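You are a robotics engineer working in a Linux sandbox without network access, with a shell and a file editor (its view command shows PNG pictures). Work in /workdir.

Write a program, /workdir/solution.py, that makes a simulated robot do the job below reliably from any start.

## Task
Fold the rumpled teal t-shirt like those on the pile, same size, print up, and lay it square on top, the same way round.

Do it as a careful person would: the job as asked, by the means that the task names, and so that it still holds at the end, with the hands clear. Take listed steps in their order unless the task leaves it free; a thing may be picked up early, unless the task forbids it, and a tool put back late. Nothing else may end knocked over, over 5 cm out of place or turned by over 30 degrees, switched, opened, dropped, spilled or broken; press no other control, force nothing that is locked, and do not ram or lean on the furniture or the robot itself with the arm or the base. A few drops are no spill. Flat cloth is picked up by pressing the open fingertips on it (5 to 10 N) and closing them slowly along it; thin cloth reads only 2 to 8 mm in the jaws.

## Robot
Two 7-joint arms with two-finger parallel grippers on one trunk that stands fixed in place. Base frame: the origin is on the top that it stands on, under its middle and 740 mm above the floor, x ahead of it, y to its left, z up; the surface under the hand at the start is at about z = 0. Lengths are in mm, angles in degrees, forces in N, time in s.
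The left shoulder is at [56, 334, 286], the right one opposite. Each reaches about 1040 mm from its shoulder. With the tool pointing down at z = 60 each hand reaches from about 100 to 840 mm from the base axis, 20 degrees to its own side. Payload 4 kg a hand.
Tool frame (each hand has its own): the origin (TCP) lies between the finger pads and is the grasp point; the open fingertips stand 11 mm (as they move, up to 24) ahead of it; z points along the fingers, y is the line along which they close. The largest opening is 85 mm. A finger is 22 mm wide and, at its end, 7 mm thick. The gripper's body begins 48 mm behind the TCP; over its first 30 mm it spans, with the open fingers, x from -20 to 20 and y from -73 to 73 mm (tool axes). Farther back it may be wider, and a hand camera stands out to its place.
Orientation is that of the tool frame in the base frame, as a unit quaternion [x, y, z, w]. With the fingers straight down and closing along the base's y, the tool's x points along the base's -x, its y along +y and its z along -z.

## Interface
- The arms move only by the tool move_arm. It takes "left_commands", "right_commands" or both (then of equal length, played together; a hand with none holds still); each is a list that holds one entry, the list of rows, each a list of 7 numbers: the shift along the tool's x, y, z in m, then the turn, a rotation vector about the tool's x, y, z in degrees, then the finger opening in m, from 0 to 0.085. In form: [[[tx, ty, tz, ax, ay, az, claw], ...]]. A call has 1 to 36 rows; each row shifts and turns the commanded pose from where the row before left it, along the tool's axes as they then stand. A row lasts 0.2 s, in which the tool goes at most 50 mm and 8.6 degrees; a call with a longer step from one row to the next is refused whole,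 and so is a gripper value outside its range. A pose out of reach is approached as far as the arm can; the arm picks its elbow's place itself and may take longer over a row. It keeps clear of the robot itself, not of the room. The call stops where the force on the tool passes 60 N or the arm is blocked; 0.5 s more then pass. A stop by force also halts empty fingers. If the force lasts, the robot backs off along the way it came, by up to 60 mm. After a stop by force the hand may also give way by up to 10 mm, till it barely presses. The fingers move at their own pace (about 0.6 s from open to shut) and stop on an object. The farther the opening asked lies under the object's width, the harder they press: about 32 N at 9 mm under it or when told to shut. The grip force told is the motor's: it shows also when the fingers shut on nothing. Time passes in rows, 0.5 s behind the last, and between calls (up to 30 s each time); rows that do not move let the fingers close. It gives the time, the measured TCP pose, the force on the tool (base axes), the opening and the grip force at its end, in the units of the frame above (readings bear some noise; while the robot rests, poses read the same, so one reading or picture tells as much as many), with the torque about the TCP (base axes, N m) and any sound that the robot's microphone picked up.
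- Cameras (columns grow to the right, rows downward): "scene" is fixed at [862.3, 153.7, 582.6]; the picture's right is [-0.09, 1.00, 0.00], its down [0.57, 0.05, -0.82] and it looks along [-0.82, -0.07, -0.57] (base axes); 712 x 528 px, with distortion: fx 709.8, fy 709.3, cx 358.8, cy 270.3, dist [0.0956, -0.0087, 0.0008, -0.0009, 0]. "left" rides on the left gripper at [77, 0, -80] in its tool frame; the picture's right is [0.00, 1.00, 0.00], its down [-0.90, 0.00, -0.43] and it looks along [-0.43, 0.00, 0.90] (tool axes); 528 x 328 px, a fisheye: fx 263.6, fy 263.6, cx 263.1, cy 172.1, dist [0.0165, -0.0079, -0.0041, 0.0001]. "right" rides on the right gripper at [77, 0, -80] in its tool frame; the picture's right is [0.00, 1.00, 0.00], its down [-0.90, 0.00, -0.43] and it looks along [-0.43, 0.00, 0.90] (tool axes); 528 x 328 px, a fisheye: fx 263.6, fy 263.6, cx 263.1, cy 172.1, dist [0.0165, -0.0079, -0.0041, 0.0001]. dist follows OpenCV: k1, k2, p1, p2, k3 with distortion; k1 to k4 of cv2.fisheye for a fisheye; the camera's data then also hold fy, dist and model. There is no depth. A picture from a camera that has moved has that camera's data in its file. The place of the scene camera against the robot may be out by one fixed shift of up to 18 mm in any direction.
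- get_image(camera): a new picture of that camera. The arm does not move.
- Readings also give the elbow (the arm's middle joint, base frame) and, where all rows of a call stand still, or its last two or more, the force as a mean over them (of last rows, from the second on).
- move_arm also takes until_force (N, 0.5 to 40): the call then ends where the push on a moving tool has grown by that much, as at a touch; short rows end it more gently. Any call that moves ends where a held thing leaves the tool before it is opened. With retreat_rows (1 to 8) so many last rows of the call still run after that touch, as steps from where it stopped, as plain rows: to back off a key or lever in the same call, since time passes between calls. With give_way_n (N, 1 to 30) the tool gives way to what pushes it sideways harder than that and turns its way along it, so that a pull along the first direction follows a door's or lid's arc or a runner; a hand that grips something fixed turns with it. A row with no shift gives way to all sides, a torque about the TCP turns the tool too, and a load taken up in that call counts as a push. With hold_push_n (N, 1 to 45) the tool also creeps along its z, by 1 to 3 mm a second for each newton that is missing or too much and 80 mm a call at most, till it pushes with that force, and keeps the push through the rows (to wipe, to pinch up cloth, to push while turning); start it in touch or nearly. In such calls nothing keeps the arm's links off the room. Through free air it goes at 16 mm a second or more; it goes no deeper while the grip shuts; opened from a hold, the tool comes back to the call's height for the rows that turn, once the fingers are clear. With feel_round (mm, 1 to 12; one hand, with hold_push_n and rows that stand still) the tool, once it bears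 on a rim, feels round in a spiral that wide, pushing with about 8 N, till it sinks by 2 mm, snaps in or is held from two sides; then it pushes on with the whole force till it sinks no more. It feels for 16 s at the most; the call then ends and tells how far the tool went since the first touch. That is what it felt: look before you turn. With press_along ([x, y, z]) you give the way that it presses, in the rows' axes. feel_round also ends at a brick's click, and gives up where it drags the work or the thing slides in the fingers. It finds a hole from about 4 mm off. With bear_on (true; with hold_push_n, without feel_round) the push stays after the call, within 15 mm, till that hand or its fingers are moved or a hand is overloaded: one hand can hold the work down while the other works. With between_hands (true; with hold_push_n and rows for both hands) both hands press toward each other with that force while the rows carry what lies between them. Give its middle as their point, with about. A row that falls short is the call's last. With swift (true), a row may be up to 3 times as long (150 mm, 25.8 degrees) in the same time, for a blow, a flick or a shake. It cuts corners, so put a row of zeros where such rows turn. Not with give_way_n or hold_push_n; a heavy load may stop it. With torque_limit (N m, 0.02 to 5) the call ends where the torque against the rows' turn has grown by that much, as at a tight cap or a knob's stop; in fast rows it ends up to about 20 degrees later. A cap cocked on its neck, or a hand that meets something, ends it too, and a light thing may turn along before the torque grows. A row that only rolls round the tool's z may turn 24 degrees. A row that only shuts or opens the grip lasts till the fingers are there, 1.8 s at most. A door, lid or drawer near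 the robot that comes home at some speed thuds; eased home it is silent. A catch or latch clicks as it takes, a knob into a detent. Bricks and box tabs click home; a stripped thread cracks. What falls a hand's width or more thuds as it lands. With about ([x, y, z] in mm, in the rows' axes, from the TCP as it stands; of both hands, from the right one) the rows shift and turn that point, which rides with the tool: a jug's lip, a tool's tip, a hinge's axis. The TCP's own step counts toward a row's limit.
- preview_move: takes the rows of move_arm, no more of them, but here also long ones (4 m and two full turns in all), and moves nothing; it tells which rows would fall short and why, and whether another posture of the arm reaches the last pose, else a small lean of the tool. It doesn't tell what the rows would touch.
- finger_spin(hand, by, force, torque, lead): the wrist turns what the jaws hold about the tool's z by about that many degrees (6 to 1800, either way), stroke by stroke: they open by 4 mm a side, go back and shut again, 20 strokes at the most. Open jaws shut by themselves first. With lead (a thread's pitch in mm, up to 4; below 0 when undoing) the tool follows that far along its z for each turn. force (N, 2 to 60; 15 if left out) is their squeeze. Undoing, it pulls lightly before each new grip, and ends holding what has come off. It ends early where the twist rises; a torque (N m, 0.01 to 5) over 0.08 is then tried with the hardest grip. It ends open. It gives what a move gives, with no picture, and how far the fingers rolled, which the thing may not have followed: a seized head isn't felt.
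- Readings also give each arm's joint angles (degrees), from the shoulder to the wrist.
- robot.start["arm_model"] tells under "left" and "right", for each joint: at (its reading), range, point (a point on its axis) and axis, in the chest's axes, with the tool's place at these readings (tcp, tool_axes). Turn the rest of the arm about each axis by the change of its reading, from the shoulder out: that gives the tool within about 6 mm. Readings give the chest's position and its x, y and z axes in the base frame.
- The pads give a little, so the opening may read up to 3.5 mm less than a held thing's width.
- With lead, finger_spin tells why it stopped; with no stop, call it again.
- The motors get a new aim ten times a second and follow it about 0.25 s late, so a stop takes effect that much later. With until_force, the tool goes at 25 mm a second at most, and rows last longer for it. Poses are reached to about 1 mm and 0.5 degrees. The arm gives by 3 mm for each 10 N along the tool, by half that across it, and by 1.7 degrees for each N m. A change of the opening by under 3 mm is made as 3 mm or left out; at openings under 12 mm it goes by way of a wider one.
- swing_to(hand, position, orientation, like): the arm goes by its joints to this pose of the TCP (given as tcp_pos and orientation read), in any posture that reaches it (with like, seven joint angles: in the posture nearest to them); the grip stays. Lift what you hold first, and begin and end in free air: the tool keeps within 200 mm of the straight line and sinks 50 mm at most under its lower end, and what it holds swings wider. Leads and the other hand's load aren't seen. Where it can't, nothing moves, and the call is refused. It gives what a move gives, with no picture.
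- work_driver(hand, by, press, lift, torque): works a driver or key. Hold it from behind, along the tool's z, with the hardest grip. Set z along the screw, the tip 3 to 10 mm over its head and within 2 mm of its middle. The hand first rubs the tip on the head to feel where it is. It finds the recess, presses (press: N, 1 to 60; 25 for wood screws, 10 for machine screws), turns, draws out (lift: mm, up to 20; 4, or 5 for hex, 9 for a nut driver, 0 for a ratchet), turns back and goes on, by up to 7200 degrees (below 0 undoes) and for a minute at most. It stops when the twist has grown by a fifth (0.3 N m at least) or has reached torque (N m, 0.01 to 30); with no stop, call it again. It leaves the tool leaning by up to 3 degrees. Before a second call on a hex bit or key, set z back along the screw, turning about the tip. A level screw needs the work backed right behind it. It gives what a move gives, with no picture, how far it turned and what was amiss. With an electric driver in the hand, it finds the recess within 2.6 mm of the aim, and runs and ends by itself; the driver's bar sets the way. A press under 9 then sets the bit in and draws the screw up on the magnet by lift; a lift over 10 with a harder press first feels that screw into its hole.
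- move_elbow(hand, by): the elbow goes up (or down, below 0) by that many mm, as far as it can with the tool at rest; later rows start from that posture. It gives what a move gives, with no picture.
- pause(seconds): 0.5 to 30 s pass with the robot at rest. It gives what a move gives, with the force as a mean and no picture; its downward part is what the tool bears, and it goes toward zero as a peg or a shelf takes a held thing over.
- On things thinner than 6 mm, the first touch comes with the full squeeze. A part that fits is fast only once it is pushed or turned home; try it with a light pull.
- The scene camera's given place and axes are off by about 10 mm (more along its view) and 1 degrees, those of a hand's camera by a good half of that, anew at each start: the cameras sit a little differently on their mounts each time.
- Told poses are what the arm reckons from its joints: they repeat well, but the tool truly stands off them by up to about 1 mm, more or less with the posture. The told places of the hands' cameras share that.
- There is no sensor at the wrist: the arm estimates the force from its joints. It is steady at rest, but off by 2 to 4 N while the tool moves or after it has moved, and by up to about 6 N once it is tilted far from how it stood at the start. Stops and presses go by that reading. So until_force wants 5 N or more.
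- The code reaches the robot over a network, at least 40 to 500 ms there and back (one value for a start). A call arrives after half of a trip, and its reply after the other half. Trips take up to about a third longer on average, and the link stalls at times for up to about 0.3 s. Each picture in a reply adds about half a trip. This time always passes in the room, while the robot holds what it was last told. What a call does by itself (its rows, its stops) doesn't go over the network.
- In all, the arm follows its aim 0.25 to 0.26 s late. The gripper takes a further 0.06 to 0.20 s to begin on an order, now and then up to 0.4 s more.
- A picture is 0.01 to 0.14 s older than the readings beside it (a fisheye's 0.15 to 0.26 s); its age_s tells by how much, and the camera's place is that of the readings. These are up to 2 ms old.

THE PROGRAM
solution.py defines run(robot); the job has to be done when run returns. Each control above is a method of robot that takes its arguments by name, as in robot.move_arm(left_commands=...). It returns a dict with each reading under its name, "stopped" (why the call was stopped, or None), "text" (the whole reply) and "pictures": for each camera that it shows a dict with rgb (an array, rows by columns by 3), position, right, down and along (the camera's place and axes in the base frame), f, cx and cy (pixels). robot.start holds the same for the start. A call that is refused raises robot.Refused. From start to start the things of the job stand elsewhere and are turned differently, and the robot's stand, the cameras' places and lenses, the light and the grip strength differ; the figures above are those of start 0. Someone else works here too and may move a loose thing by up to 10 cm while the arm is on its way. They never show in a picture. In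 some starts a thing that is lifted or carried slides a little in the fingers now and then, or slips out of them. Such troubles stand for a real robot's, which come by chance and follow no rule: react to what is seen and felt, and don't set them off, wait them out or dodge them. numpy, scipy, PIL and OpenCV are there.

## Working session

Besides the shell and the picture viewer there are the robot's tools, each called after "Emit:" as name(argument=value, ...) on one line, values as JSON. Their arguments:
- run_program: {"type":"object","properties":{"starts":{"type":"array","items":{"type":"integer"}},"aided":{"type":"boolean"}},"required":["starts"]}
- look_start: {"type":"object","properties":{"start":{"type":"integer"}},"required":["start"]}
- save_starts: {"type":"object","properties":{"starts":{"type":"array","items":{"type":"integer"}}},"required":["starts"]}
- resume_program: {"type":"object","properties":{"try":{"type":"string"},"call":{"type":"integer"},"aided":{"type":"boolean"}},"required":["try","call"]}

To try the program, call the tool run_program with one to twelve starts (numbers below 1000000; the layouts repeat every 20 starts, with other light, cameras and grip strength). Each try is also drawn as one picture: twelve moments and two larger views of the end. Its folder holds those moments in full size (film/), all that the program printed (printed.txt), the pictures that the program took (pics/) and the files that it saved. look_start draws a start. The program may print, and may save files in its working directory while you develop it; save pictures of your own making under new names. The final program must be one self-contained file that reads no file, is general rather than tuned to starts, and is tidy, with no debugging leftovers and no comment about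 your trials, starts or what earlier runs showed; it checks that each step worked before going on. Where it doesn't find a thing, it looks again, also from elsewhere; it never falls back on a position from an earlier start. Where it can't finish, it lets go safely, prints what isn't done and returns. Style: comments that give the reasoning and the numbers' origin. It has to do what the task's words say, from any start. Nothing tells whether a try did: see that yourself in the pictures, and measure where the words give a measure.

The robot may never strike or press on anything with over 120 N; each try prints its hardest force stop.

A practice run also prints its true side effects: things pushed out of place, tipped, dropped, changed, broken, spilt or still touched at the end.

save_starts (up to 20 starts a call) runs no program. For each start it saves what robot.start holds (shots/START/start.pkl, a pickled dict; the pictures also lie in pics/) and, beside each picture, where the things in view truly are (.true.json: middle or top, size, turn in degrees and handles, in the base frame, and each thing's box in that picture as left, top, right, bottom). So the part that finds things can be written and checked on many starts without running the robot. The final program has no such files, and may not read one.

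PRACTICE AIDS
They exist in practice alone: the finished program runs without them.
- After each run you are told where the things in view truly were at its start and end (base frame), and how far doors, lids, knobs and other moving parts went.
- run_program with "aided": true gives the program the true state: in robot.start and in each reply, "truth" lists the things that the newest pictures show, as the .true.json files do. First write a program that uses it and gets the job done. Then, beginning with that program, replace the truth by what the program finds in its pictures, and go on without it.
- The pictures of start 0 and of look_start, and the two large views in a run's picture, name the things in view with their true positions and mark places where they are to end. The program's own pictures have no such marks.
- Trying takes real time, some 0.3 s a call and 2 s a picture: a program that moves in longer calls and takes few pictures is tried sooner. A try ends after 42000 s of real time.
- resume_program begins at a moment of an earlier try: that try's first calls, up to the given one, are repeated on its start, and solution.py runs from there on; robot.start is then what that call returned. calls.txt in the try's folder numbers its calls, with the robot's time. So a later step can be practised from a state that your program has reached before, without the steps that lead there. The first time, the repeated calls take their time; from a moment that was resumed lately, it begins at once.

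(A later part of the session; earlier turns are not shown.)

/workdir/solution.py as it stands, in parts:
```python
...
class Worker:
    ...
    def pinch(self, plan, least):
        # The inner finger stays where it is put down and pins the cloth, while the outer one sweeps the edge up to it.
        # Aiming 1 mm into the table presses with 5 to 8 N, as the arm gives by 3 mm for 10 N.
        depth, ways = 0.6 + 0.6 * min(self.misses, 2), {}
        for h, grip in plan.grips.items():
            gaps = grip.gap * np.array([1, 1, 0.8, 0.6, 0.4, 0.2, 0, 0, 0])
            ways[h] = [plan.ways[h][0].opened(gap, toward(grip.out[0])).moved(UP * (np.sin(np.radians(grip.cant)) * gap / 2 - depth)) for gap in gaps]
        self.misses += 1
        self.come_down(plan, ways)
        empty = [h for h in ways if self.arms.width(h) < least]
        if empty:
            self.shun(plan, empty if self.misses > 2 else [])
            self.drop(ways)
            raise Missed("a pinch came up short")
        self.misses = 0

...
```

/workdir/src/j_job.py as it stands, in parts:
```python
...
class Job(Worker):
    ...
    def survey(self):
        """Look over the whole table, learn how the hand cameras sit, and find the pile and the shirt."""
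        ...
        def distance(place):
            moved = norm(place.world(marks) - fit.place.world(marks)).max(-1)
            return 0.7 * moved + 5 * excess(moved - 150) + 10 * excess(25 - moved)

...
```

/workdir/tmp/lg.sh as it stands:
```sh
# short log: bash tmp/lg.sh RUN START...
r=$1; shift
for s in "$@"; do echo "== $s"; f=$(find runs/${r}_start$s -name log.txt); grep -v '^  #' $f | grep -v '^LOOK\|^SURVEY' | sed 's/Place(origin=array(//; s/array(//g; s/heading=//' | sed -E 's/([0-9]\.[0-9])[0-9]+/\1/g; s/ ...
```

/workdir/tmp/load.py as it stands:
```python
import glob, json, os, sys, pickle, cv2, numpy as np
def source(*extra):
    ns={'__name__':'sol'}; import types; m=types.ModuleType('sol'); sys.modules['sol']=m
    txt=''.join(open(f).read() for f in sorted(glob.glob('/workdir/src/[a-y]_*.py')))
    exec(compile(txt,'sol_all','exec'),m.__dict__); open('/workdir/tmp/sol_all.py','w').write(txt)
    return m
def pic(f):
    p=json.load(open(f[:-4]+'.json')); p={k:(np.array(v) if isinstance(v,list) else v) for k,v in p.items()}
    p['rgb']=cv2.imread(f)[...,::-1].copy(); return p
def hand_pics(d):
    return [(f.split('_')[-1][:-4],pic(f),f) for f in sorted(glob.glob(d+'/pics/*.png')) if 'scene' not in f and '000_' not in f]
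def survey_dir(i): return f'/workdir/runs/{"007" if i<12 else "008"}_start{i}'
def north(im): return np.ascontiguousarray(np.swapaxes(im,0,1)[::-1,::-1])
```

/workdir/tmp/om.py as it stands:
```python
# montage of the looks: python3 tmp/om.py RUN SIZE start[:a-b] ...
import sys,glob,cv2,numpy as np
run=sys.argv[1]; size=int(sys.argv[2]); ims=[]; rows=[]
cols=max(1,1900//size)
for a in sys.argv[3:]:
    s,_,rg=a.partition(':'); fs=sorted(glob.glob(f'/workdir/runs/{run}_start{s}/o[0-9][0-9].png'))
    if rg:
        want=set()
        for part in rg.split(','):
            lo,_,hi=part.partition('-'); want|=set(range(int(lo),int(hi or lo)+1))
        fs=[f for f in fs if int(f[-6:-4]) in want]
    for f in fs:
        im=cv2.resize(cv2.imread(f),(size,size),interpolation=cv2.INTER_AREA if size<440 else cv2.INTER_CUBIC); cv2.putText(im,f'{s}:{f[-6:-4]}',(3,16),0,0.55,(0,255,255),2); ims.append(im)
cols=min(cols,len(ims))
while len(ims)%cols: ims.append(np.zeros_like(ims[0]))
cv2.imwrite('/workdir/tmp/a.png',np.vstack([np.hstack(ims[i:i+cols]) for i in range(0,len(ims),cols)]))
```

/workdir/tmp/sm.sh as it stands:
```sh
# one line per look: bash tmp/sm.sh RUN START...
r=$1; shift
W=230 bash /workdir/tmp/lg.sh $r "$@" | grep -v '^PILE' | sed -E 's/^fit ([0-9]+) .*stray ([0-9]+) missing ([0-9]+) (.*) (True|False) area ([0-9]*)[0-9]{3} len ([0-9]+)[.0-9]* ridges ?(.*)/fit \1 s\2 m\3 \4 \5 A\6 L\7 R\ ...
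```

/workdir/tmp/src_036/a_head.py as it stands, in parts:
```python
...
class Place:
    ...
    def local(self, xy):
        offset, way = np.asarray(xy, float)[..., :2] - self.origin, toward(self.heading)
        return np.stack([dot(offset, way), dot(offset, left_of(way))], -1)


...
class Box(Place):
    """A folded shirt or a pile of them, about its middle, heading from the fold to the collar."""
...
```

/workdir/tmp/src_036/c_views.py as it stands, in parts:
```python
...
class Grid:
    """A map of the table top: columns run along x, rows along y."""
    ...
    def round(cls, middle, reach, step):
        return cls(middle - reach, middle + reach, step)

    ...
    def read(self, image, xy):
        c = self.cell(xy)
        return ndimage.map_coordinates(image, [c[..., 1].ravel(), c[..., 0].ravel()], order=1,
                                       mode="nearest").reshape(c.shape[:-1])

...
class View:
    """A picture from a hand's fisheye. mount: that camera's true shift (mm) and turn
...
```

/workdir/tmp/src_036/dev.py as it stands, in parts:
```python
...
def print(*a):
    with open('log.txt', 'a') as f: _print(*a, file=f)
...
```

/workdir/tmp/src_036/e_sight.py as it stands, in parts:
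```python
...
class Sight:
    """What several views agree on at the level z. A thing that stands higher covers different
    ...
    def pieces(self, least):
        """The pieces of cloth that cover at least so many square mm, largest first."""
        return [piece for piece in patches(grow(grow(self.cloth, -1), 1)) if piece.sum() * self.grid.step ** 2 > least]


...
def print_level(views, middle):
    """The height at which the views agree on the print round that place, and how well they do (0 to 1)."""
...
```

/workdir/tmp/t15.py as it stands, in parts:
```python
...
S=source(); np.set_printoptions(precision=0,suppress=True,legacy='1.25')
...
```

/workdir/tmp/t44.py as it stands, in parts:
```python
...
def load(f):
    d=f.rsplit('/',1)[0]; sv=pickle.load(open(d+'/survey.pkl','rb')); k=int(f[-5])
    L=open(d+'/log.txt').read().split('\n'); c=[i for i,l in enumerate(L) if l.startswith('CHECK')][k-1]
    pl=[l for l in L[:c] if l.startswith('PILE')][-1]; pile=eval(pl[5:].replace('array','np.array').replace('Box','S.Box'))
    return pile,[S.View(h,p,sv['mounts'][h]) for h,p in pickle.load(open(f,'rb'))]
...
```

Emit:
run_program(starts=[215,235,255,275,295,315,335,355,375,395,415,435], aided=true)

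```text
start 215: the program ran to its end; ended at 1443 s after 490 calls; force stops 0; side effects: none; picture: runs/036_start215/film.png
truly, at the start (base frame, mm): toddler t-shirt middle [168.0, -49.0, 26.0], its own corners (two of the hem, then the upper outer ends) [[160.0, -32.0, 1.0], [144.0, -97.0, 1.0], [135.0, -138.0, 5.0], [171.0, 50.0, 1.0]], the middle of its top edge [89.0, -133.0, 1.0], 24% lying open; folded toddler t-shirt middle [273.0, 188.0, 52.0], turned 58.0 degrees; folded toddler t-shirt middle [262.0, 193.0, 31.0], turned 59.0 degrees; folded toddler t-shirt middle [263.0, 184.0, 10.0], turned 56.0 degrees
truly, at the end (base frame, mm): toddler t-shirt middle [473.0, 242.0, 6.0], its own corners (two of the hem, then the upper outer ends) [[342.0, 414.0, 11.0], [487.0, 480.0, 11.0], [702.0, 243.0, 11.0], [518.0, 186.0, 11.0]], the middle of its top edge [524.0, 53.0, 2.0], 70% lying open; size sign middle [191.0, 545.0, 45.0], turned 45.0 degrees

start 235: the program ran to its end; ended at 1523 s after 515 calls; force stops 0; side effects: none; picture: runs/036_start235/film.png
truly, at the start (base frame, mm): toddler t-shirt middle [168.0, -49.0, 26.0], its own corners (two of the hem, then the upper outer ends) [[160.0, -32.0, 1.0], [144.0, -97.0, 1.0], [135.0, -138.0, 5.0], [171.0, 50.0, 1.0]], the middle of its top edge [89.0, -133.0, 1.0], 24% lying open; folded toddler t-shirt middle [273.0, 188.0, 52.0], turned 58.0 degrees; folded toddler t-shirt middle [262.0, 193.0, 31.0], turned 59.0 degrees; folded toddler t-shirt middle [263.0, 184.0, 10.0], turned 56.0 degrees
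truly, at the end (base frame, mm): toddler t-shirt middle [471.0, 446.0, 14.0], its own corners (two of the hem, then the upper outer ends) [[443.0, 513.0, 24.0], [401.0, 527.0, 7.0], [506.0, 483.0, 18.0], [419.0, 470.0, 6.0]], the middle of its top edge [423.0, 549.0, 2.0], 25% lying open; size sign middle [191.0, 545.0, 45.0], turned 45.0 degrees

start 255: the program ran to its end; ended at 1110 s after 401 calls; force stops 0; side effects: none; picture: runs/036_start255/film.png
truly, at the start (base frame, mm): toddler t-shirt middle [168.0, -49.0, 26.0], its own corners (two of the hem, then the upper outer ends) [[160.0, -32.0, 1.0], [144.0, -97.0, 1.0], [135.0, -138.0, 5.0], [171.0, 50.0, 1.0]], the middle of its top edge [89.0, -133.0, 1.0], 24% lying open; folded toddler t-shirt middle [273.0, 188.0, 52.0], turned 58.0 degrees; folded toddler t-shirt middle [262.0, 193.0, 31.0], turned 59.0 degrees; folded toddler t-shirt middle [263.0, 184.0, 10.0], turned 56.0 degrees
truly, at the end (base frame, mm): toddler t-shirt middle [286.0, 178.0, 75.0], its own corners (two of the hem, then the upper outer ends) [[183.0, 184.0, 66.0], [254.0, 281.0, 69.0], [235.0, 165.0, 85.0], [277.0, 229.0, 80.0]], the middle of its top edge [182.0, 238.0, 65.0], 29% lying open; size sign middle [191.0, 545.0, 45.0], turned 45.0 degrees

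start 275: the program ran to its end; ended at 665 s after 214 calls; force stops 0; side effects: none; picture: runs/036_start275/film.png
truly, at the start (base frame, mm): toddler t-shirt middle [168.0, -49.0, 26.0], its own corners (two of the hem, then the upper outer ends) [[160.0, -32.0, 1.0], [144.0, -97.0, 1.0], [135.0, -138.0, 5.0], [171.0, 50.0, 1.0]], the middle of its top edge [89.0, -133.0, 1.0], 24% lying open; folded toddler t-shirt middle [273.0, 188.0, 52.0], turned 58.0 degrees; folded toddler t-shirt middle [262.0, 193.0, 31.0], turned 59.0 degrees; folded toddler t-shirt middle [263.0, 184.0, 10.0], turned 56.0 degrees
truly, at the end (base frame, mm): toddler t-shirt middle [282.0, 176.0, 75.0], its own corners (two of the hem, then the upper outer ends) [[164.0, 148.0, 68.0], [245.0, 262.0, 67.0], [219.0, 179.0, 73.0], [279.0, 221.0, 85.0]], the middle of its top edge [181.0, 241.0, 64.0], 29% lying open; size sign middle [191.0, 545.0, 45.0], turned 45.0 degrees

start 295: the program ran to its end; ended at 1256 s after 439 calls; force stops 0; side effects: none; picture: runs/036_start295/film.png
truly, at the start (base frame, mm): toddler t-shirt middle [168.0, -49.0, 26.0], its own corners (two of the hem, then the upper outer ends) [[160.0, -32.0, 1.0], [144.0, -97.0, 1.0], [135.0, -138.0, 5.0], [171.0, 50.0, 1.0]], the middle of its top edge [89.0, -133.0, 1.0], 24% lying open; folded toddler t-shirt middle [273.0, 188.0, 52.0], turned 58.0 degrees; folded toddler t-shirt middle [262.0, 193.0, 31.0], turned 59.0 degrees; folded toddler t-shirt middle [263.0, 184.0, 10.0], turned 56.0 degrees
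truly, at the end (base frame, mm): toddler t-shirt middle [508.0, 368.0, 8.0], its own corners (two of the hem, then the upper outer ends) [[630.0, 173.0, 6.0], [531.0, 183.0, 4.0], [276.0, 388.0, 9.0], [451.0, 450.0, 13.0]], the middle of its top edge [475.0, 556.0, 2.0], 66% lying open; size sign middle [191.0, 545.0, 45.0], turned 45.0 degrees

start 315: the program ran to its end; ended at 1347 s after 439 calls; force stops 0; side effects: none; picture: runs/036_start315/film.png
truly, at the start (base frame, mm): toddler t-shirt middle [168.0, -49.0, 26.0], its own corners (two of the hem, then the upper outer ends) [[160.0, -32.0, 1.0], [144.0, -97.0, 1.0], [135.0, -138.0, 5.0], [171.0, 50.0, 1.0]], the middle of its top edge [89.0, -133.0, 1.0], 24% lying open; folded toddler t-shirt middle [273.0, 188.0, 52.0], turned 58.0 degrees; folded toddler t-shirt middle [262.0, 193.0, 31.0], turned 59.0 degrees; folded toddler t-shirt middle [263.0, 184.0, 10.0], turned 56.0 degrees
truly, at the end (base frame, mm): toddler t-shirt middle [497.0, 303.0, 9.0], its own corners (two of the hem, then the upper outer ends) [[366.0, 469.0, 7.0], [255.0, 350.0, 3.0], [469.0, 112.0, 1.0], [573.0, 212.0, 21.0]], the middle of its top edge [646.0, 222.0, 2.0], 63% lying open; size sign middle [191.0, 545.0, 45.0], turned 45.0 degrees

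start 335: the program ran to its end; ended at 1216 s after 403 calls; force stops 0; side effects: none; picture: runs/036_start335/film.png
truly, at the start (base frame, mm): toddler t-shirt middle [168.0, -49.0, 26.0], its own corners (two of the hem, then the upper outer ends) [[160.0, -32.0, 1.0], [144.0, -97.0, 1.0], [135.0, -138.0, 5.0], [171.0, 50.0, 1.0]], the middle of its top edge [89.0, -133.0, 1.0], 24% lying open; folded toddler t-shirt middle [273.0, 188.0, 52.0], turned 58.0 degrees; folded toddler t-shirt middle [262.0, 193.0, 31.0], turned 59.0 degrees; folded toddler t-shirt middle [263.0, 184.0, 10.0], turned 56.0 degrees
truly, at the end (base frame, mm): toddler t-shirt middle [464.0, 434.0, 18.0], its own corners (two of the hem, then the upper outer ends) [[421.0, 443.0, 10.0], [528.0, 187.0, 11.0], [447.0, 484.0, 20.0], [397.0, 563.0, 3.0]], the middle of its top edge [454.0, 600.0, 37.0], 34% lying open; size sign middle [191.0, 545.0, 45.0], turned 45.0 degrees

start 355: the program ran to its end; ended at 1223 s after 435 calls; force stops 0; side effects: none; picture: runs/036_start355/film.png
truly, at the start (base frame, mm): toddler t-shirt middle [168.0, -49.0, 26.0], its own corners (two of the hem, then the upper outer ends) [[160.0, -32.0, 1.0], [144.0, -97.0, 1.0], [135.0, -138.0, 5.0], [171.0, 50.0, 1.0]], the middle of its top edge [89.0, -133.0, 1.0], 24% lying open; folded toddler t-shirt middle [273.0, 188.0, 52.0], turned 58.0 degrees; folded toddler t-shirt middle [262.0, 193.0, 31.0], turned 59.0 degrees; folded toddler t-shirt middle [263.0, 184.0, 10.0], turned 56.0 degrees
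truly, at the end (base frame, mm): toddler t-shirt middle [507.0, 331.0, 7.0], its own corners (two of the hem, then the upper outer ends) [[273.0, 459.0, 13.0], [520.0, 418.0, 3.0], [521.0, 69.0, 15.0], [617.0, 530.0, 9.0]], the middle of its top edge [665.0, 276.0, 2.0], 67% lying open; size sign middle [191.0, 545.0, 45.0], turned 45.0 degrees

start 375: the program ran to its end; ended at 1327 s after 419 calls; force stops 0; side effects: none; picture: runs/036_start375/film.png
truly, at the start (base frame, mm): toddler t-shirt middle [168.0, -49.0, 26.0], its own corners (two of the hem, then the upper outer ends) [[160.0, -32.0, 1.0], [144.0, -97.0, 1.0], [135.0, -138.0, 5.0], [171.0, 50.0, 1.0]], the middle of its top edge [89.0, -133.0, 1.0], 24% lying open; folded toddler t-shirt middle [273.0, 188.0, 52.0], turned 58.0 degrees; folded toddler t-shirt middle [262.0, 193.0, 31.0], turned 59.0 degrees; folded toddler t-shirt middle [263.0, 184.0, 10.0], turned 56.0 degrees
truly, at the end (base frame, mm): toddler t-shirt middle [507.0, 327.0, 7.0], its own corners (two of the hem, then the upper outer ends) [[594.0, 564.0, -9.0], [737.0, 302.0, 2.0], [573.0, 97.0, 5.0], [282.0, 458.0, 5.0]], the middle of its top edge [507.0, 349.0, 6.0], 69% lying open; size sign middle [191.0, 545.0, 45.0], turned 45.0 degrees

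start 395: the program ran to its end; ended at 960 s after 352 calls; force stops 0; side effects: none; picture: runs/036_start395/film.png
truly, at the start (base frame, mm): toddler t-shirt middle [168.0, -49.0, 26.0], its own corners (two of the hem, then the upper outer ends) [[160.0, -32.0, 1.0], [144.0, -97.0, 1.0], [135.0, -138.0, 5.0], [171.0, 50.0, 1.0]], the middle of its top edge [89.0, -133.0, 1.0], 24% lying open; folded toddler t-shirt middle [273.0, 188.0, 52.0], turned 58.0 degrees; folded toddler t-shirt middle [262.0, 193.0, 31.0], turned 59.0 degrees; folded toddler t-shirt middle [263.0, 184.0, 10.0], turned 56.0 degrees
truly, at the end (base frame, mm): toddler t-shirt middle [282.0, 184.0, 78.0], its own corners (two of the hem, then the upper outer ends) [[177.0, 201.0, 64.0], [291.0, 267.0, 64.0], [231.0, 201.0, 82.0], [261.0, 232.0, 72.0]], the middle of its top edge [185.0, 267.0, 63.0], 28% lying open; size sign middle [191.0, 545.0, 45.0], turned 45.0 degrees

start 415: the program ran to its end; ended at 1243 s after 415 calls; force stops 0; side effects: none; picture: runs/036_start415/film.png
truly, at the start (base frame, mm): toddler t-shirt middle [168.0, -49.0, 26.0], its own corners (two of the hem, then the upper outer ends) [[160.0, -32.0, 1.0], [144.0, -97.0, 1.0], [135.0, -138.0, 5.0], [171.0, 50.0, 1.0]], the middle of its top edge [89.0, -133.0, 1.0], 24% lying open; folded toddler t-shirt middle [273.0, 188.0, 52.0], turned 58.0 degrees; folded toddler t-shirt middle [262.0, 193.0, 31.0], turned 59.0 degrees; folded toddler t-shirt middle [263.0, 184.0, 10.0], turned 56.0 degrees
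truly, at the end (base frame, mm): toddler t-shirt middle [549.0, 278.0, 10.0], its own corners (two of the hem, then the upper outer ends) [[329.0, 367.0, 18.0], [451.0, 484.0, 6.0], [627.0, 173.0, 13.0], [482.0, 119.0, 2.0]], the middle of its top edge [683.0, 200.0, 2.0], 59% lying open; size sign middle [191.0, 545.0, 45.0], turned 45.0 degrees

start 435: the program ran to its end; ended at 566 s after 194 calls; force stops 0; side effects: none; picture: runs/036_start435/film.png
truly, at the start (base frame, mm): toddler t-shirt middle [168.0, -49.0, 26.0], its own corners (two of the hem, then the upper outer ends) [[160.0, -32.0, 1.0], [144.0, -97.0, 1.0], [135.0, -138.0, 5.0], [171.0, 50.0, 1.0]], the middle of its top edge [89.0, -133.0, 1.0], 24% lying open; folded toddler t-shirt middle [273.0, 187.0, 52.0], turned 58.0 degrees; folded toddler t-shirt middle [262.0, 193.0, 31.0], turned 59.0 degrees; folded toddler t-shirt middle [263.0, 184.0, 10.0], turned 56.0 degrees
truly, at the end (base frame, mm): toddler t-shirt middle [288.0, 171.0, 76.0], its own corners (two of the hem, then the upper outer ends) [[196.0, 206.0, 68.0], [235.0, 249.0, 67.0], [248.0, 176.0, 80.0], [292.0, 185.0, 78.0]], the middle of its top edge [178.0, 216.0, 64.0], 27% lying open; size sign middle [191.0, 544.0, 45.0], turned 45.0 degrees
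```

```bash
cd /workdir && cp -r src tmp/src_036 && cp tmp/final_034.py solution.py && bash tmp/sm.sh 036 215 235 255 275 295 315 335 355 375 395 415 435 | sed 's/a pinch came up short/SHORT/g; s/>draw_out@[0-9]*/>D/g; s/>spread@[0-9]*/>S/g; s/>stroke@[0-9]*/>st/g; s/>lay_flat@[0-9]*/>LAY/g; s/fit //g'; grep -h "real=" runs/036_start295/log.txt | tail -1 | cut -c1-60
```

```text
== 215 f252 >D f336 >S f819 >LAY 970 s0 m1028 R5600 >st 1003 s0 m1604 R3000 >st 928 s0 m1416 R1760 >fold@128 fold[1,-1] 833 s 0 m1268 >fold@148 packet 199x179 skew -1.3 -3 the folded shirt is not of the pile's size f350 >D f306 >D f265 >S f731 >LAY 1064 s0 m268 R1808 >fold@258 fold[1,-1] 617 s 0 m5420 a side fold is not straight f373 >D f345 >D f348 >S f696 >LAY 1140 s0 m508 R11692 >LAY 1082 s0 m992 R3396 >fold@375 SHORT fold[-1] 1042 s 0 m1052 >fold@391 SHORT fold[-1] 1031 s 0 m1052 >fold@407 SHORT fold[-1] 1007 s 0 m1232 >slide@423 fold[-1] 1068 s 40 m1676 >fold@440 SHORT fold[-1] 1034 s 36 m1572 >slide@456 fold[-1] 741 s 1584 m2896 a side fold is not straight 744 s1548 m2844 R >st CAPPED
== 235 f263 >D f291 >S f344 >D f445 >S f749 >LAY f619 >D f261 >S f888 >LAY 1138 s188 m12 R4088 >st 943 s116 m468 R6292 >st 989 s4 m1632 R3680 >st 923 s12 m3544 R13756 >st 852 s0 m4484 R9256 >st 713 s4 m7504 R >st 688 s192 m9792 R >LAY 858 s24 m6236 R6232 >st 844 s4 m5388 R5272 >st 845 s0 m2176 R5260 >st 780 s28 m6432 R >D f273 >S f738 >LAY 723 s32 m9420 R >st 785 s48 m4708 R >st 892 s0 m1220 R6256 >st 893 s0 m872 R9228 >st 928 s0 m1448 R5112 >fold@477 fold[-1,1] 863 s 0 m716 >fold@497 CAPPED
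== 255 f262 >D f290 >S f793 >LAY SHORT f740 >LAY SHORT f732 >LAY SHORT f699 >D f444 >S f632 >D f320 >S f529 >LAY 801 s76 m1684 R10592 >st 838 s28 m1736 R10604 >st 858 s8 m1404 R9900 >st 810 s0 m1868 R9732 >st 776 s0 m3552 R >st 800 s0 m1824 R7268 >st 774 s0 m2672 R >LAY 1053 s216 m0 R2460 >fold@334 fold[1,-1] 855 s 236 m0 >fold@354 packet 220x189 skew -0.1 -1.5 >stack@382 CHECK 86 0.9 [3.6 6.3 9. 5.5] 0.9 -2.2 [-28.2 3.5] T [[77,48],[67,-72],[23,37],[21,-40]] 95 The shirt lies folded on the pile.
== 275 f271 >D f347 >S f623 >LAY 652 s52 m9768 R >st 737 s128 m5864 R >st 844 s0 m3604 UP R3000 >LAY 1103 s92 m20 R1324 >fold@146 fold[-1,1] 1039 s 0 m0 >fold@166 packet 221x187 skew -3 -4.7 >stack@194 CHECK 86 0.9 [ 7.9 13.5 0.3 -0.3] 0.9 -0.6 [-26.9 2.3] T [[73,89],[65,-51],[43,33],[14,-34]] 96 The shirt lies folded on the pile.
== 295 f269 >D f329 >S f584 >LAY 1090 s0 m348 R7564 >st 994 s0 m1264 R3192 >LAY f552 >st 696 s0 m6792 UP R >LAY 760 s148 m6912 R >st 811 s0 m5000 R10544 >st 906 s0 m2784 R8444 >LAY 667 s0 m6116 R >st 767 s0 m2544 R >D f338 >S f614 >D f206 >S f738 >D f412 >S f432 >D f262 >S f397 >LAY f716 >D f248 >S f843 >LAY CAPPED
== 315 f272 >D f359 >S f591 >D f485 >S f842 >D SHORT f882 >D f295 >S f650 >LAY 1129 s20 m84 UP R1592 >LAY 720 s0 m9900 R >st f321 >D f266 >S f492 >D f328 >S f819 >D f361 >S f503 >D f335 >S f346 >D f388 >S SHORT f383 >S f701 >LAY f673 >LAY CAPPED
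== 335 f274 >D f424 >S f781 >LAY f558 >D f181 >S f795 >LAY f704 >st f699 >D f345 >S f784 >LAY f789 >LAY f603 >LAY 914 s0 m3304 R15208 >st 858 s0 m3136 R5632 >D f331 >S f776 >LAY 748 s0 m9152 R >st 838 s0 m3800 R10180 >st 992 s0 m928 R8608 >st 901 s36 m1928 R5680 >D f433 >D CAPPED
== 355 f266 >D f308 >S f648 >LAY 677 s0 m4040 UP R >LAY 1222 s0 m76 R3868 >st 1265 s0 m0 R3700 >st 1129 s0 m508 R8464 >st 1222 s0 m8 R3560 >st 1238 s0 m72 R2244 >fold@180 fold[-1,1] 1005 s 0 m0 >fold@200 packet 211x187 skew 2.1 0.2 >stack@228 CHECK 88 0.9 [ 7. 20.9 -2.4 5.6] 0.8 -0.3 [-31.5 11.5] T [[66,92],[89,-54],[36,26],[34,-38]] 99 the shirt does not lie square on the pile >take_off@248 f293 >D f319 >S f655 >LAY f516 >D f289 >D f296 >S f628 >LAY f655 >st f600 >D f238 >S CAPPED
== 375 f272 >D f361 >S f825 >D f368 >S f788 >LAY 1060 s0 m2308 R10784 >st 924 s0 m2228 R6984 >LAY 1192 s0 m168 UP R5636 >LAY 913 s0 m5428 R6580 >st 906 s0 m3048 R6724 >st 768 s0 m5128 R >st 880 s0 m2752 R6508 >st 851 s228 m3116 R5464 >st 769 s360 m4536 R >st f696 >D f262 >S f787 >D f320 >S f469 >D f217 >S f447 >D f257 >S CAPPED
== 395 f273 >D f358 >S f875 >LAY 1123 s72 m84 UP R3396 >LAY 930 s0 m6392 R4056 >st 1034 s0 m5108 R3196 >st 1065 s0 m4964 R5448 >st 855 s20 m6884 R1400 >LAY 1103 s0 m532 UP R3240 >LAY 680 s0 m9364 R >st 786 s0 m4976 R >st 911 s0 m5272 R5580 >st 693 s0 m7544 R >LAY 831 s0 m2232 R4652 >st 912 s0 m1776 R3292 >fold@285 fold[1,-1] 889 s 0 m500 >fold@305 packet 214x180 skew 3.7 0.6 >stack@333 CHECK 96 0.9 [16.2 -0.7 5.9 3.4] 0.8 0.6 [-22.6 -15.7] T [[89,38],[27,-78],[43,10],[34,-32]] 107 The shirt lies folded on the pile.
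== 415 f268 >D f296 >S f791 >D f374 >S f845 >D SHORT f898 >D f372 >LAY 809 s112 m6764 UP R1768 >LAY SHORT 794 s108 m6656 UP R >LAY 1188 s0 m0 R604 >fold@198 fold[-1,1] 1047 s 0 m0 >fold@218 packet 217x181 skew -3.5 -2.9 >stack@246 CHECK 88 0.9 [ 8.3 6.2 -1.3 14.4] 0.8 -0.6 [-28.2 -10.7] T [[70,48],[81,-62],[10,37],[50,-48]] 95 the shirt does not lie square on the pile >take_off@266 f305 >D f357 >S f848 >LAY 834 s0 m2924 R10564 >st 1003 s0 m1044 R6084 >st 885 s0 m2920 R4456 >LAY 851 s0 m3400 UP R11496 >LAY f698 >st CAPPED
== 435 f267 >D f337 >S f705 >LAY SHORT f656 >LAY 1121 s0 m240 R3596 >st 1129 s0 m300 R1728 >fold@127 fold[1,-1] 1023 s 0 m68 >fold@147 packet 212x177 skew -2.9 -3 >stack@175 CHECK 92 0.9 [ 0.7 7.7 7.9 -1.2] 0.8 -0.8 [-38.9 13.7] T [[78,23],[68,-34],[18,21],[-14,-10]] 96 The shirt lies folded on the pile. 
  #439 swing_to t=1255.8 real=6206 | l [119,665,381] F[-1,0,
```

```bash
cd /workdir && export OMP_NUM_THREADS=1 && cat tmp/tv.py && python tmp/tv.py 036 215 235 255 275 295 315 335 355 375 395 415 435 && cp tmp/a.png tmp/top036.png
```

```text
# top views of all checks: python3 tmp/tv.py RUN start...
import sys,glob,cv2,numpy as np,os
ims=[]
for s in sys.argv[2:]:
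    for f in sorted(glob.glob(f'/workdir/runs/{sys.argv[1]}_start{s}/top*.png')):
        t=cv2.imread(f); cv2.putText(t,s+' '+os.path.basename(f)[3:-4],(3,16),0,0.55,(0,255,255),2); ims.append(t)
while len(ims)%3: ims.append(ims[0]*0)
cv2.imwrite('/workdir/tmp/a.png',np.vstack([np.hstack(ims[i:i+3]) for i in range(0,len(ims),3)]))
```

View /workdir/tmp/top036.png

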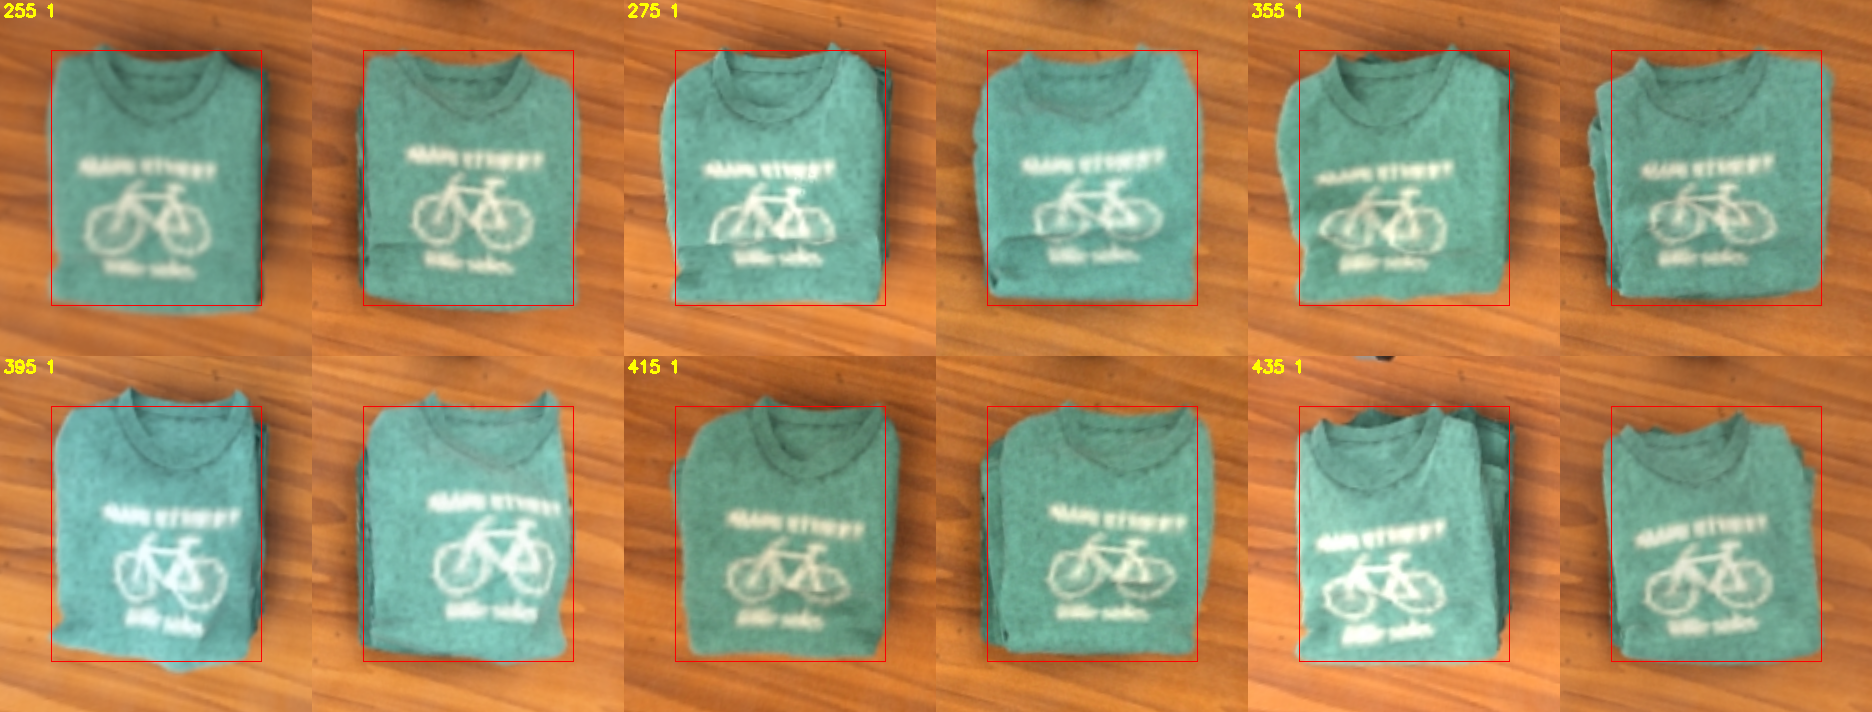

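```bash
cd /workdir && export OMP_NUM_THREADS=1 && python tmp/t51.py $(cd runs; ls -d 036_*) | sed -E 's/ slv\[[-0-9,]*\] \|/ |/; s/ w[0-9./]*//' | awk '{print $4,$5,$0}' | sort | cut -d' ' -f3- | cut -c1-175; ls -la --time-style=full-iso runs/036_start295/log.txt runs/036_start295/printed.txt runs/036_start295/solution.py
```

```text
36/295:6  hem=l s-1 to+1 h317 c9 off hem[-13,31] | held hem[4,31] slv[270,-220] free hem[-1,-102] slv[328,-96] neck[387,-26] m13140
36/415:19 hem=l s-1 to+1 h317 c9 off hem[-18,26] | held hem[-1,31] slv[297,-227] free hem[-7,-103] slv[327,-55] neck[396,14] m3400
36/215:4  hem=l s-1 to+1 h318 c12 off hem[-18,23] | held hem[16,15] slv[308,-196] free hem[16,-145] slv[318,-65] neck[397,15] m1028
36/255:11 hem=l s+1 to+1 h318 c5 off hem[-21,17] | held hem[2,20] slv[339,-229] free hem[21,-136] slv[310,-66] neck[413,18] m1684
36/295:8  hem=l s-1 to+1 h318 c4 off hem[-16,15] | held hem[8,26] slv[314,-201] free hem[23,-158] slv[320,-33] neck[376,13] m6912
36/315:23 hem=l s+1 to+1 h318 c4 off hem[-13,28] | held hem[12,6] slv[326,-254] free hem[-3,-142] slv[291,-97] neck[229,-30] m19348
36/375:8  hem=l s-1 to+1 h318 c5 off hem[-18,18] | held hem[5,23] slv[339,-209] free hem[7,-128] slv[327,-58] neck[418,24] m168
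36/415:20 hem=l s-1 to+1 h318 c5 off hem[-15,5] | held hem[10,48] slv[286,-205] free hem[-1,-123] slv[331,-55] neck[367,-3] m11012
36/435:5  hem=l s+1 to+1 h320 c5 off hem[-18,24] | held hem[4,8] slv[291,-236] free hem[-19,-150] slv[327,-48] neck[411,-35] m240
36/335:12 hem=l s-1 to+1 h323 c13 off hem[-17,36] | held hem[24,18] slv[347,-239] free hem[36,-140] slv[328,-77] neck[269,-29] m17248
36/215:13 hem=l s-1 to+1 h324 c11 off hem[-18,27] | held hem[14,26] slv[318,-208] free hem[-2,-157] slv[313,-52] neck[407,29] m268
36/255:18 hem=l s-1 to+1 h324 c5 off hem[-19,15] | held hem[2,17] slv[327,-240] free hem[10,-159] slv[327,-47] neck[421,-4] m0
36/295:11 hem=l s-1 to+1 h324 c5 off hem[-20,26] | held hem[1,29] slv[318,-191] free hem[41,-121] slv[320,-49] neck[419,41] m6116
36/335:11 hem=l s+1 to+1 h324 c6 off hem[-16,27] | held hem[8,14] slv[330,-260] free hem[-1,-174] slv[316,-85] neck[249,-22] m16100
36/335:13 hem=l s-1 to+1 h324 c7 off hem[-6,8] | held hem[12,19] slv[262,-205] free hem[-19,-71] slv[310,-58] neck[400,1] m3304
36/335:4  hem=l s+1 to+1 h324 c4 off hem[-14,25] | held hem[3,19] slv[281,-216] free hem[40,-110] slv[291,-79] neck[388,-15] m18912
36/375:9  hem=l s-1 to+1 h324 c4 off hem[-17,15] | held hem[11,17] slv[314,-248] free hem[-16,-154] slv[334,-67] neck[376,-13] m5428
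36/395:14 hem=r s+1 to+1 h333 c8 off hem[-17,54] | held hem[0,57] slv[300,-218] free hem[-19,-140] slv[312,-21] neck[391,21] m2232
36/215:19 hem=r s-1 to+1 h336 c4 off hem[-19,20] | held hem[3,-2] slv[304,-238] free hem[6,-144] slv[327,-56] neck[411,-5] m508
36/235:6  hem=r s+1 to+1 h336 c12 off hem[-11,17] | held hem[15,70] slv[260,-260] free hem[197,-46] slv[314,-46] neck[385,-30] m23844
36/295:21 hem=r s+1 to+1 h336 c9 off hem[-15,26] | held hem[4,61] slv[260,-249] free hem[106,-59] slv[312,-64] neck[381,-18] m21104
36/295:4  hem=r s-1 to+1 h336 c3 off hem[-14,25] | held hem[10,1] slv[314,-222] free hem[29,-175] slv[319,-65] neck[425,-1] m348
36/415:16 hem=r s-1 to+1 h336 c4 off hem[-15,11] | held hem[6,10] slv[279,-225] free hem[10,-155] slv[331,-67] neck[413,-8] m2924
36/235:16 hem=r s+1 to+1 h339 c5 off hem[-14,19] | held hem[3,15] slv[349,-224] free hem[32,-171] slv[321,-30] neck[418,27] m6236
36/375:6  hem=r s+1 to+1 h341 c10 off hem[-17,14] | held hem[10,39] slv[276,-269] free hem[-25,-122] slv[324,-48] neck[399,-46] m2308
36/335:17 hem=r s+1 to+1 h343 c12 off hem[-22,15] | held hem[31,58] slv[276,-271] free hem[41,-156] slv[337,-32] neck[396,-44] m9152
36/335:7  hem=r s+1 to-1 h102 c10 off hem[-17,16] | held hem[-5,16] slv[199,-245] free hem[119,-82] slv[326,-69] neck[369,-59] m15752
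36/395:10 hem=r s+1 to-1 h102 c1 off hem[-17,16] | held hem[8,32] slv[314,-190] free hem[23,-134] slv[326,-66] neck[342,-37] m9364
36/355:15 hem=r s+1 to-1 h106 c9 off hem[-23,10] | held hem[-11,23] slv[211,-155] free hem[23,-72] slv[320,-65] neck[358,-13] m20940
36/275:4  hem=r s-1 to-1 h108 c14 off hem[-17,13] | held hem[23,38] slv[301,-213] free hem[38,-175] slv[284,-68] neck[387,26] m9768
36/275:7  hem=r s+1 to-1 h108 c2 off hem[-17,26] | held hem[5,18] slv[330,-241] free hem[6,-162] slv[324,-51] neck[416,-2] m20
36/315:10 hem=r s+1 to-1 h108 c2 off hem[-17,22] | held hem[12,21] slv[298,-182] free hem[20,-156] slv[332,-57] neck[341,-53] m9900
36/315:9  hem=r s-1 to-1 h108 c15 off hem[-19,5] | held hem[0,40] slv[318,-249] free hem[-15,-174] slv[320,-63] neck[405,-4] m84
36/355:4  hem=r s-1 to-1 h108 c15 off hem[-17,0] | held hem[33,39] slv[312,-234] free hem[33,-163] slv[293,-58] neck[403,5] m4040
36/355:5  hem=r s+1 to-1 h108 c2 off hem[-14,29] | held hem[4,30] slv[307,-236] free hem[-19,-133] slv[320,-56] neck[400,6] m76
36/395:4  hem=r s-1 to-1 h108 c18 off hem[-14,12] | held hem[17,44] slv[307,-255] free hem[9,-187] slv[313,-64] neck[407,-15] m84
36/395:5  hem=r s+1 to-1 h108 c2 off hem[-6,30] | held hem[26,16] slv[283,-274] free hem[-10,-140] slv[323,-75] neck[331,-80] m6392
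36/395:9  hem=r s+1 to-1 h108 c6 off hem[-18,16] | held hem[9,23] slv[321,-187] free hem[23,-160] slv[308,-49] neck[425,32] m532
36/415:10 hem=r s+1 to-1 h108 c2 off hem[-14,24] | held hem[5,23] slv[287,-231] free hem[-17,-147] slv[328,-49] neck[417,-18] m0
36/415:8  hem=r s-1 to-1 h108 c2 off hem[-15,24] | held hem[6,28] slv[331,-252] free hem[12,-159] slv[320,-49] neck[345,-13] m6764
36/235:22 hem=r s+1 to-1 h110 c10 off hem[-23,11] | held hem[9,23] slv[251,-252] free hem[5,-53] slv[324,-70] neck[395,-39] m9420
36/235:9  hem=r s-1 to-1 h114 c1 off hem[-6,24] | held hem[2,20] slv[326,-253] free hem[2,-147] slv[316,-73] neck[413,-9] m12
36/215:20 hem=l s-1 to-1 h282 c8 off hem[-15,12] | held hem[8,12] slv[315,-228] free hem[6,-149] slv[310,-62] neck[426,-2] m992
36/355:19 hem=l s+1 to-1 h294 c8 off hem[-18,19] | held hem[5,24] slv[325,-171] free hem[48,-177] slv[323,-57] neck[376,46] m12944
-rw-r--r-- 1 agent agent 60040 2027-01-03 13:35:22.709738536 +0000 runs/036_start295/log.txt
-rw-r--r-- 1 agent agent     0 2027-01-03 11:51:56.198576839 +0000 runs/036_start295/printed.txt
-rw-r--r-- 1 agent agent 98530 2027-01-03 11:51:55.858385833 +0000 runs/036_start295/solution.py
```

```bash
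cd /workdir && export OMP_NUM_THREADS=1 && cat > tmp/t55.py <<'EOF'
# how well the print tells where the collar is
import sys,re,glob,os; sys.path.insert(0,'/workdir/tmp')
from t15 import *
def one(f):
    d=os.path.dirname(f); n=int(re.search(r'final(\d+)',f)[1]); sv=pickle.load(open(d+'/survey.pkl','rb')); L=open(d+'/log.txt').read().split('\n')
    T=[i for i,l in enumerate(L) if l.startswith('TRUTH')]
    if len(T)<n: return None
    neck=[float(v) for v in re.search(r'neck \[(.*?)\]',L[T[n-1]])[1].split()]
    pl=[l for l in L[:T[n-1]] if l.startswith('PILE')]
    pile=eval(pl[-1][5:],dict(Box=S.Box,array=np.array,np=np)) if pl else S.Box(**sv['pile'])
    views=[S.View(h,p,sv['mounts'][h]) for h,p in pickle.load(open(f,'rb'))]
    level,ag=S.print_level(views,pile.origin); grid=S.Grid.round(pile.origin,260,1.5); sight=S.Sight(views,grid,level)
    if ag<0.6 or level<pile.top+11: return None
    return dict(name=d[14:]+f':{n}',neck=neck,ink=pile.local(grid.xy[sight.ink]),level=level,ok='folded on the pile' in ' '.join(L[T[n-1]:T[n-1]+2]),
        top=pile.local(grid.xy[min(sight.pieces(15000),key=lambda p:pile.distance(grid.xy[p].mean(0)))]),size=(pile.length,pile.width))
R=[r for r in Pool(2).map(one,sorted(f for r in ('024','025','026','027','028','029','030','031','032','033','036') for f in glob.glob(f'/workdir/runs/{r}_*/final[0-9].pkl')),1) if r]
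pickle.dump(R,open('/workdir/tmp/inks.pkl','wb'))
for r in R:
    k=r['ink']; c=k.mean(0); hi=np.percentile(k[:,0],99); t=k[k[:,0]>hi-28]
    print(r['name'],'ok' if r['ok'] else '--','neck',r['neck'],'centre',c.round(),'head',t.mean(0).round(),'slope',round(np.degrees(-np.polyfit(t[:,1],t[:,0],1)[0]),1),'lvl',r['level'],'len',round(hi-np.percentile(k[:,0],1)))
EOF
python tmp/t55.py; python tmp/om.py 036 270 235:9-15 375:9-15 295:4-10 215:4-8,13,14 && cp tmp/a.png tmp/b4.png
```

```text
024_start24:1 -- neck [105.0, -0.0] centre [-32.   5.] head [8. 1.] slope 1.2 lvl 82.0 len 104
024_start24:2 -- neck [108.0, -20.0] centre [-27.  -4.] head [13. -9.] slope -1.4 lvl 86.0 len 102
024_start27:1 ok neck [94.0, 9.0] centre [-38.   7.] head [ 1. 10.] slope 4.3 lvl 90.0 len 102
024_start31:1 ok neck [110.0, -13.0] centre [-23.  -4.] head [15. -5.] slope -3.0 lvl 88.0 len 102
024_start32:1 -- neck [103.0, 20.0] centre [-35.   6.] head [ 3. 10.] slope 6.4 lvl 88.0 len 102
024_start32:2 -- neck [122.0, 9.0] centre [-26.  13.] head [15. 15.] slope 1.0 lvl 86.0 len 108
024_start32:3 ok neck [115.0, -2.0] centre [-20.   1.] head [15. -1.] slope 0.2 lvl 88.0 len 101
024_start37:1 -- neck [103.0, -12.0] centre [-34.   1.] head [ 4. -3.] slope -3.4 lvl 88.0 len 102
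024_start37:2 ok neck [108.0, 4.0] centre [-31.   1.] head [9. 2.] slope -5.3 lvl 82.0 len 105
024_start39:1 -- neck [113.0, 1.0] centre [-15.   3.] head [25.  5.] slope 0.2 lvl 88.0 len 106
024_start39:2 ok neck [109.0, 8.0] centre [-20.  10.] head [19. 11.] slope 2.9 lvl 86.0 len 105
024_start40:1 ok neck [118.0, -29.0] centre [-24. -14.] head [ 17. -19.] slope -3.8 lvl 86.0 len 107
024_start41:1 ok neck [115.0, 3.0] centre [-23.   7.] head [17.  6.] slope 1.3 lvl 86.0 len 103
024_start42:1 ok neck [123.0, -11.0] centre [-16. -11.] head [ 21. -16.] slope 4.1 lvl 92.0 len 103
024_start50:1 ok neck [107.0, 6.0] centre [-29.  -1.] head [10.  1.] slope 3.3 lvl 88.0 len 101
024_start53:1 ok neck [115.0, -4.0] centre [-25.  -4.] head [13. -5.] slope -0.5 lvl 86.0 len 103
026_start43:1 ok neck [97.0, 8.0] centre [-41.   1.] head [-2.  3.] slope 5.9 lvl 88.0 len 103
026_start44:1 ok neck [118.0, 3.0] centre [-19.   6.] head [19.  6.] slope 0.7 lvl 92.0 len 103
026_start45:1 ok neck [113.0, -1.0] centre [-26.   0.] head [14. -0.] slope 0.0 lvl 84.0 len 105
026_start46:1 ok neck [112.0, 11.0] centre [-21.   5.] head [18.  7.] slope 2.2 lvl 84.0 len 102
026_start47:1 ok neck [113.0, 1.0] centre [-31.   3.] head [7. 2.] slope 1.1 lvl 86.0 len 99
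026_start48:1 ok neck [117.0, -8.0] centre [-21.  -1.] head [19. -4.] slope -1.3 lvl 86.0 len 103
026_start49:1 -- neck [105.0, 12.0] centre [-31.   2.] head [8. 6.] slope 6.8 lvl 86.0 len 105
026_start49:2 ok neck [116.0, -19.0] centre [-20.  -7.] head [19. -7.] slope -5.9 lvl 88.0 len 106
026_start52:1 ok neck [109.0, 1.0] centre [-28.  -1.] head [11.  1.] slope 3.5 lvl 86.0 len 103
026_start54:1 ok neck [103.0, -8.0] centre [-34.   0.] head [ 6. -4.] slope -3.8 lvl 90.0 len 106
026_start56:1 ok neck [114.0, -10.0] centre [-26.  -3.] head [16. -6.] slope -1.0 lvl 84.0 len 106
026_start62:1 -- neck [112.0, -5.0] centre [-27.   0.] head [12.  4.] slope -1.3 lvl 86.0 len 104
026_start62:2 -- neck [120.0, -15.0] centre [-21.  -4.] head [20. -5.] slope -5.9 lvl 86.0 len 107
028_start102:1 ok neck [112.0, -8.0] centre [-28.   3.] head [10.  1.] slope -1.9 lvl 86.0 len 102
028_start57:1 ok neck [104.0, 10.0] centre [-34.   8.] head [3. 9.] slope 3.6 lvl 86.0 len 100
028_start61:1 ok neck [105.0, -3.0] centre [-25.   1.] head [16.  1.] slope -8.3 lvl 82.0 len 108
028_start65:1 ok neck [114.0, -7.0] centre [-24.  -3.] head [16. -6.] slope -1.0 lvl 88.0 len 105
028_start73:1 ok neck [111.0, -4.0] centre [-23.   1.] head [17. -1.] slope -0.7 lvl 84.0 len 103
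028_start75:1 ok neck [110.0, 4.0] centre [-22.   5.] head [16.  1.] slope 2.0 lvl 92.0 len 101
028_start82:1 -- neck [100.0, -27.0] centre [-33. -10.] head [  9. -12.] slope -11.7 lvl 84.0 len 110
028_start82:2 ok neck [121.0, -3.0] centre [-20.  -1.] head [20. -2.] slope -0.7 lvl 88.0 len 105
028_start95:1 -- neck [117.0, 4.0] centre [-22.  11.] head [17.  9.] slope 0.3 lvl 88.0 len 104
028_start95:2 -- neck [123.0, 11.0] centre [-18.   4.] head [20.  5.] slope 1.3 lvl 88.0 len 101
033_start38:1 -- neck [99.0, 4.0] centre [-31.   3.] head [6. 1.] slope 0.3 lvl 88.0 len 100
033_start38:2 -- neck [105.0, 11.0] centre [-34.   9.] head [ 5. 10.] slope 2.7 lvl 86.0 len 105
033_start58:1 ok neck [117.0, 1.0] centre [-17.   2.] head [21.  3.] slope -2.3 lvl 84.0 len 101
033_start59:1 ok neck [109.0, -11.0] centre [-27.  -2.] head [10. -6.] slope -2.5 lvl 84.0 len 101
033_start60:1 ok neck [113.0, 2.0] centre [-26.   7.] head [13.  5.] slope -2.8 lvl 90.0 len 102
033_start63:1 ok neck [113.0, 9.0] centre [-13.  10.] head [25. 12.] slope 2.8 lvl 88.0 len 103
033_start64:1 ok neck [118.0, -15.0] centre [-19.  -7.] head [ 21. -10.] slope -1.5 lvl 86.0 len 106
033_start66:1 ok neck [112.0, -16.0] centre [-26.  -1.] head [14. -4.] slope -3.1 lvl 90.0 len 103
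033_start67:1 ok neck [104.0, 11.0] centre [-28.   2.] head [11.  4.] slope -0.3 lvl 86.0 len 103
033_start78:1 -- neck [110.0, -5.0] centre [-25.  -6.] head [11. -8.] slope 2.6 lvl 90.0 len 96
033_start78:2 ok neck [99.0, -7.0] centre [-38.  -4.] head [ 3. -6.] slope -2.2 lvl 88.0 len 106
033_start98:1 ok neck [101.0, -13.0] centre [-34. -10.] head [  5. -14.] slope -1.9 lvl 90.0 len 105
036_start255:1 ok neck [106.0, 3.0] centre [-28.   3.] head [12.  3.] slope -2.4 lvl 86.0 len 107
036_start275:1 ok neck [108.0, 1.0] centre [-27.   2.] head [8. 2.] slope 2.0 lvl 86.0 len 95
036_start355:1 -- neck [103.0, 9.0] centre [-31.  11.] head [ 4. 10.] slope 3.2 lvl 88.0 len 93
036_start395:1 ok neck [117.0, -22.0] centre [-22. -16.] head [ 18. -18.] slope -2.8 lvl 96.0 len 106
036_start415:1 -- neck [112.0, -36.0] centre [-28. -11.] head [  9. -17.] slope -5.5 lvl 88.0 len 100
036_start435:1 ok neck [99.0, 24.0] centre [-39.  14.] head [-1. 15.] slope 7.0 lvl 92.0 len 103
```

```bash
cd /workdir && python - <<'EOF'
import pickle,numpy as np
R=pickle.load(open('tmp/inks.pkl','rb')); X=[];y=[]
for r in R:
    k=r['ink']; c=k.mean(0); hi=np.percentile(k[:,0],99); t=k[k[:,0]>hi-28]
    X.append([c[1],t[:,1].mean(),-100*np.polyfit(t[:,1],t[:,0],1)[0],c[0],hi]); y.append(r['neck'])
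X=np.array(X);y=np.array(y)
for cols in ([0],[1],[0,1],[1,2],[0,1,2]):
    A=np.column_stack([X[:,cols],np.ones(len(X))]); w=np.linalg.lstsq(A,y[:,1],rcond=None)[0]; print(cols,w.round(2),(A@w-y[:,1]).std().round(1))
e=2*X[:,1]-X[:,0]+0.6*X[:,2]; print((e-y[:,1]).mean(),(e-y[:,1]).std())
print([(r['name'],r['ok'],round(a),b) for r,a,b in zip(R,e,y[:,1]) if abs(a)>15 or abs(b)>17])
print((y[:,0]-X[:,4]).mean(),(y[:,0]-X[:,4]).std())
EOF
```

```text
[0] [ 1.51 -3.45] 6.5
[1] [ 1.3  -2.23] 5.3
[0, 1] [-0.63  1.78 -1.73] 5.2
[1, 2] [ 1.02  0.64 -1.96] 4.0
[0, 1, 2] [-0.44  1.36  0.63 -1.62] 4.0
1.1596578343144601 4.37961633370156
[('024_start24:2', False, -15, np.float64(-20.0)), ('024_start27:1', True, 18, np.float64(9.0)), ('024_start32:1', False, 21, np.float64(20.0)), ('024_start32:2', False, 17, np.float64(9.0)), ('024_start39:2', True, 15, np.float64(8.0)), ('024_start40:1', True, -29, np.float64(-29.0)), ('024_start42:1', True, -16, np.float64(-11.0)), ('026_start49:1', False, 18, np.float64(12.0)), ('026_start49:2', True, -13, np.float64(-19.0)), ('028_start82:1', False, -26, np.float64(-27.0)), ('033_start63:1', True, 17, np.float64(9.0)), ('033_start98:1', True, -20, np.float64(-13.0)), ('036_start395:1', True, -24, np.float64(-22.0)), ('036_start415:1', False, -29, np.float64(-36.0)), ('036_start435:1', True, 24, np.float64(24.0))]
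87.13753736321718 4.205446633108764
```

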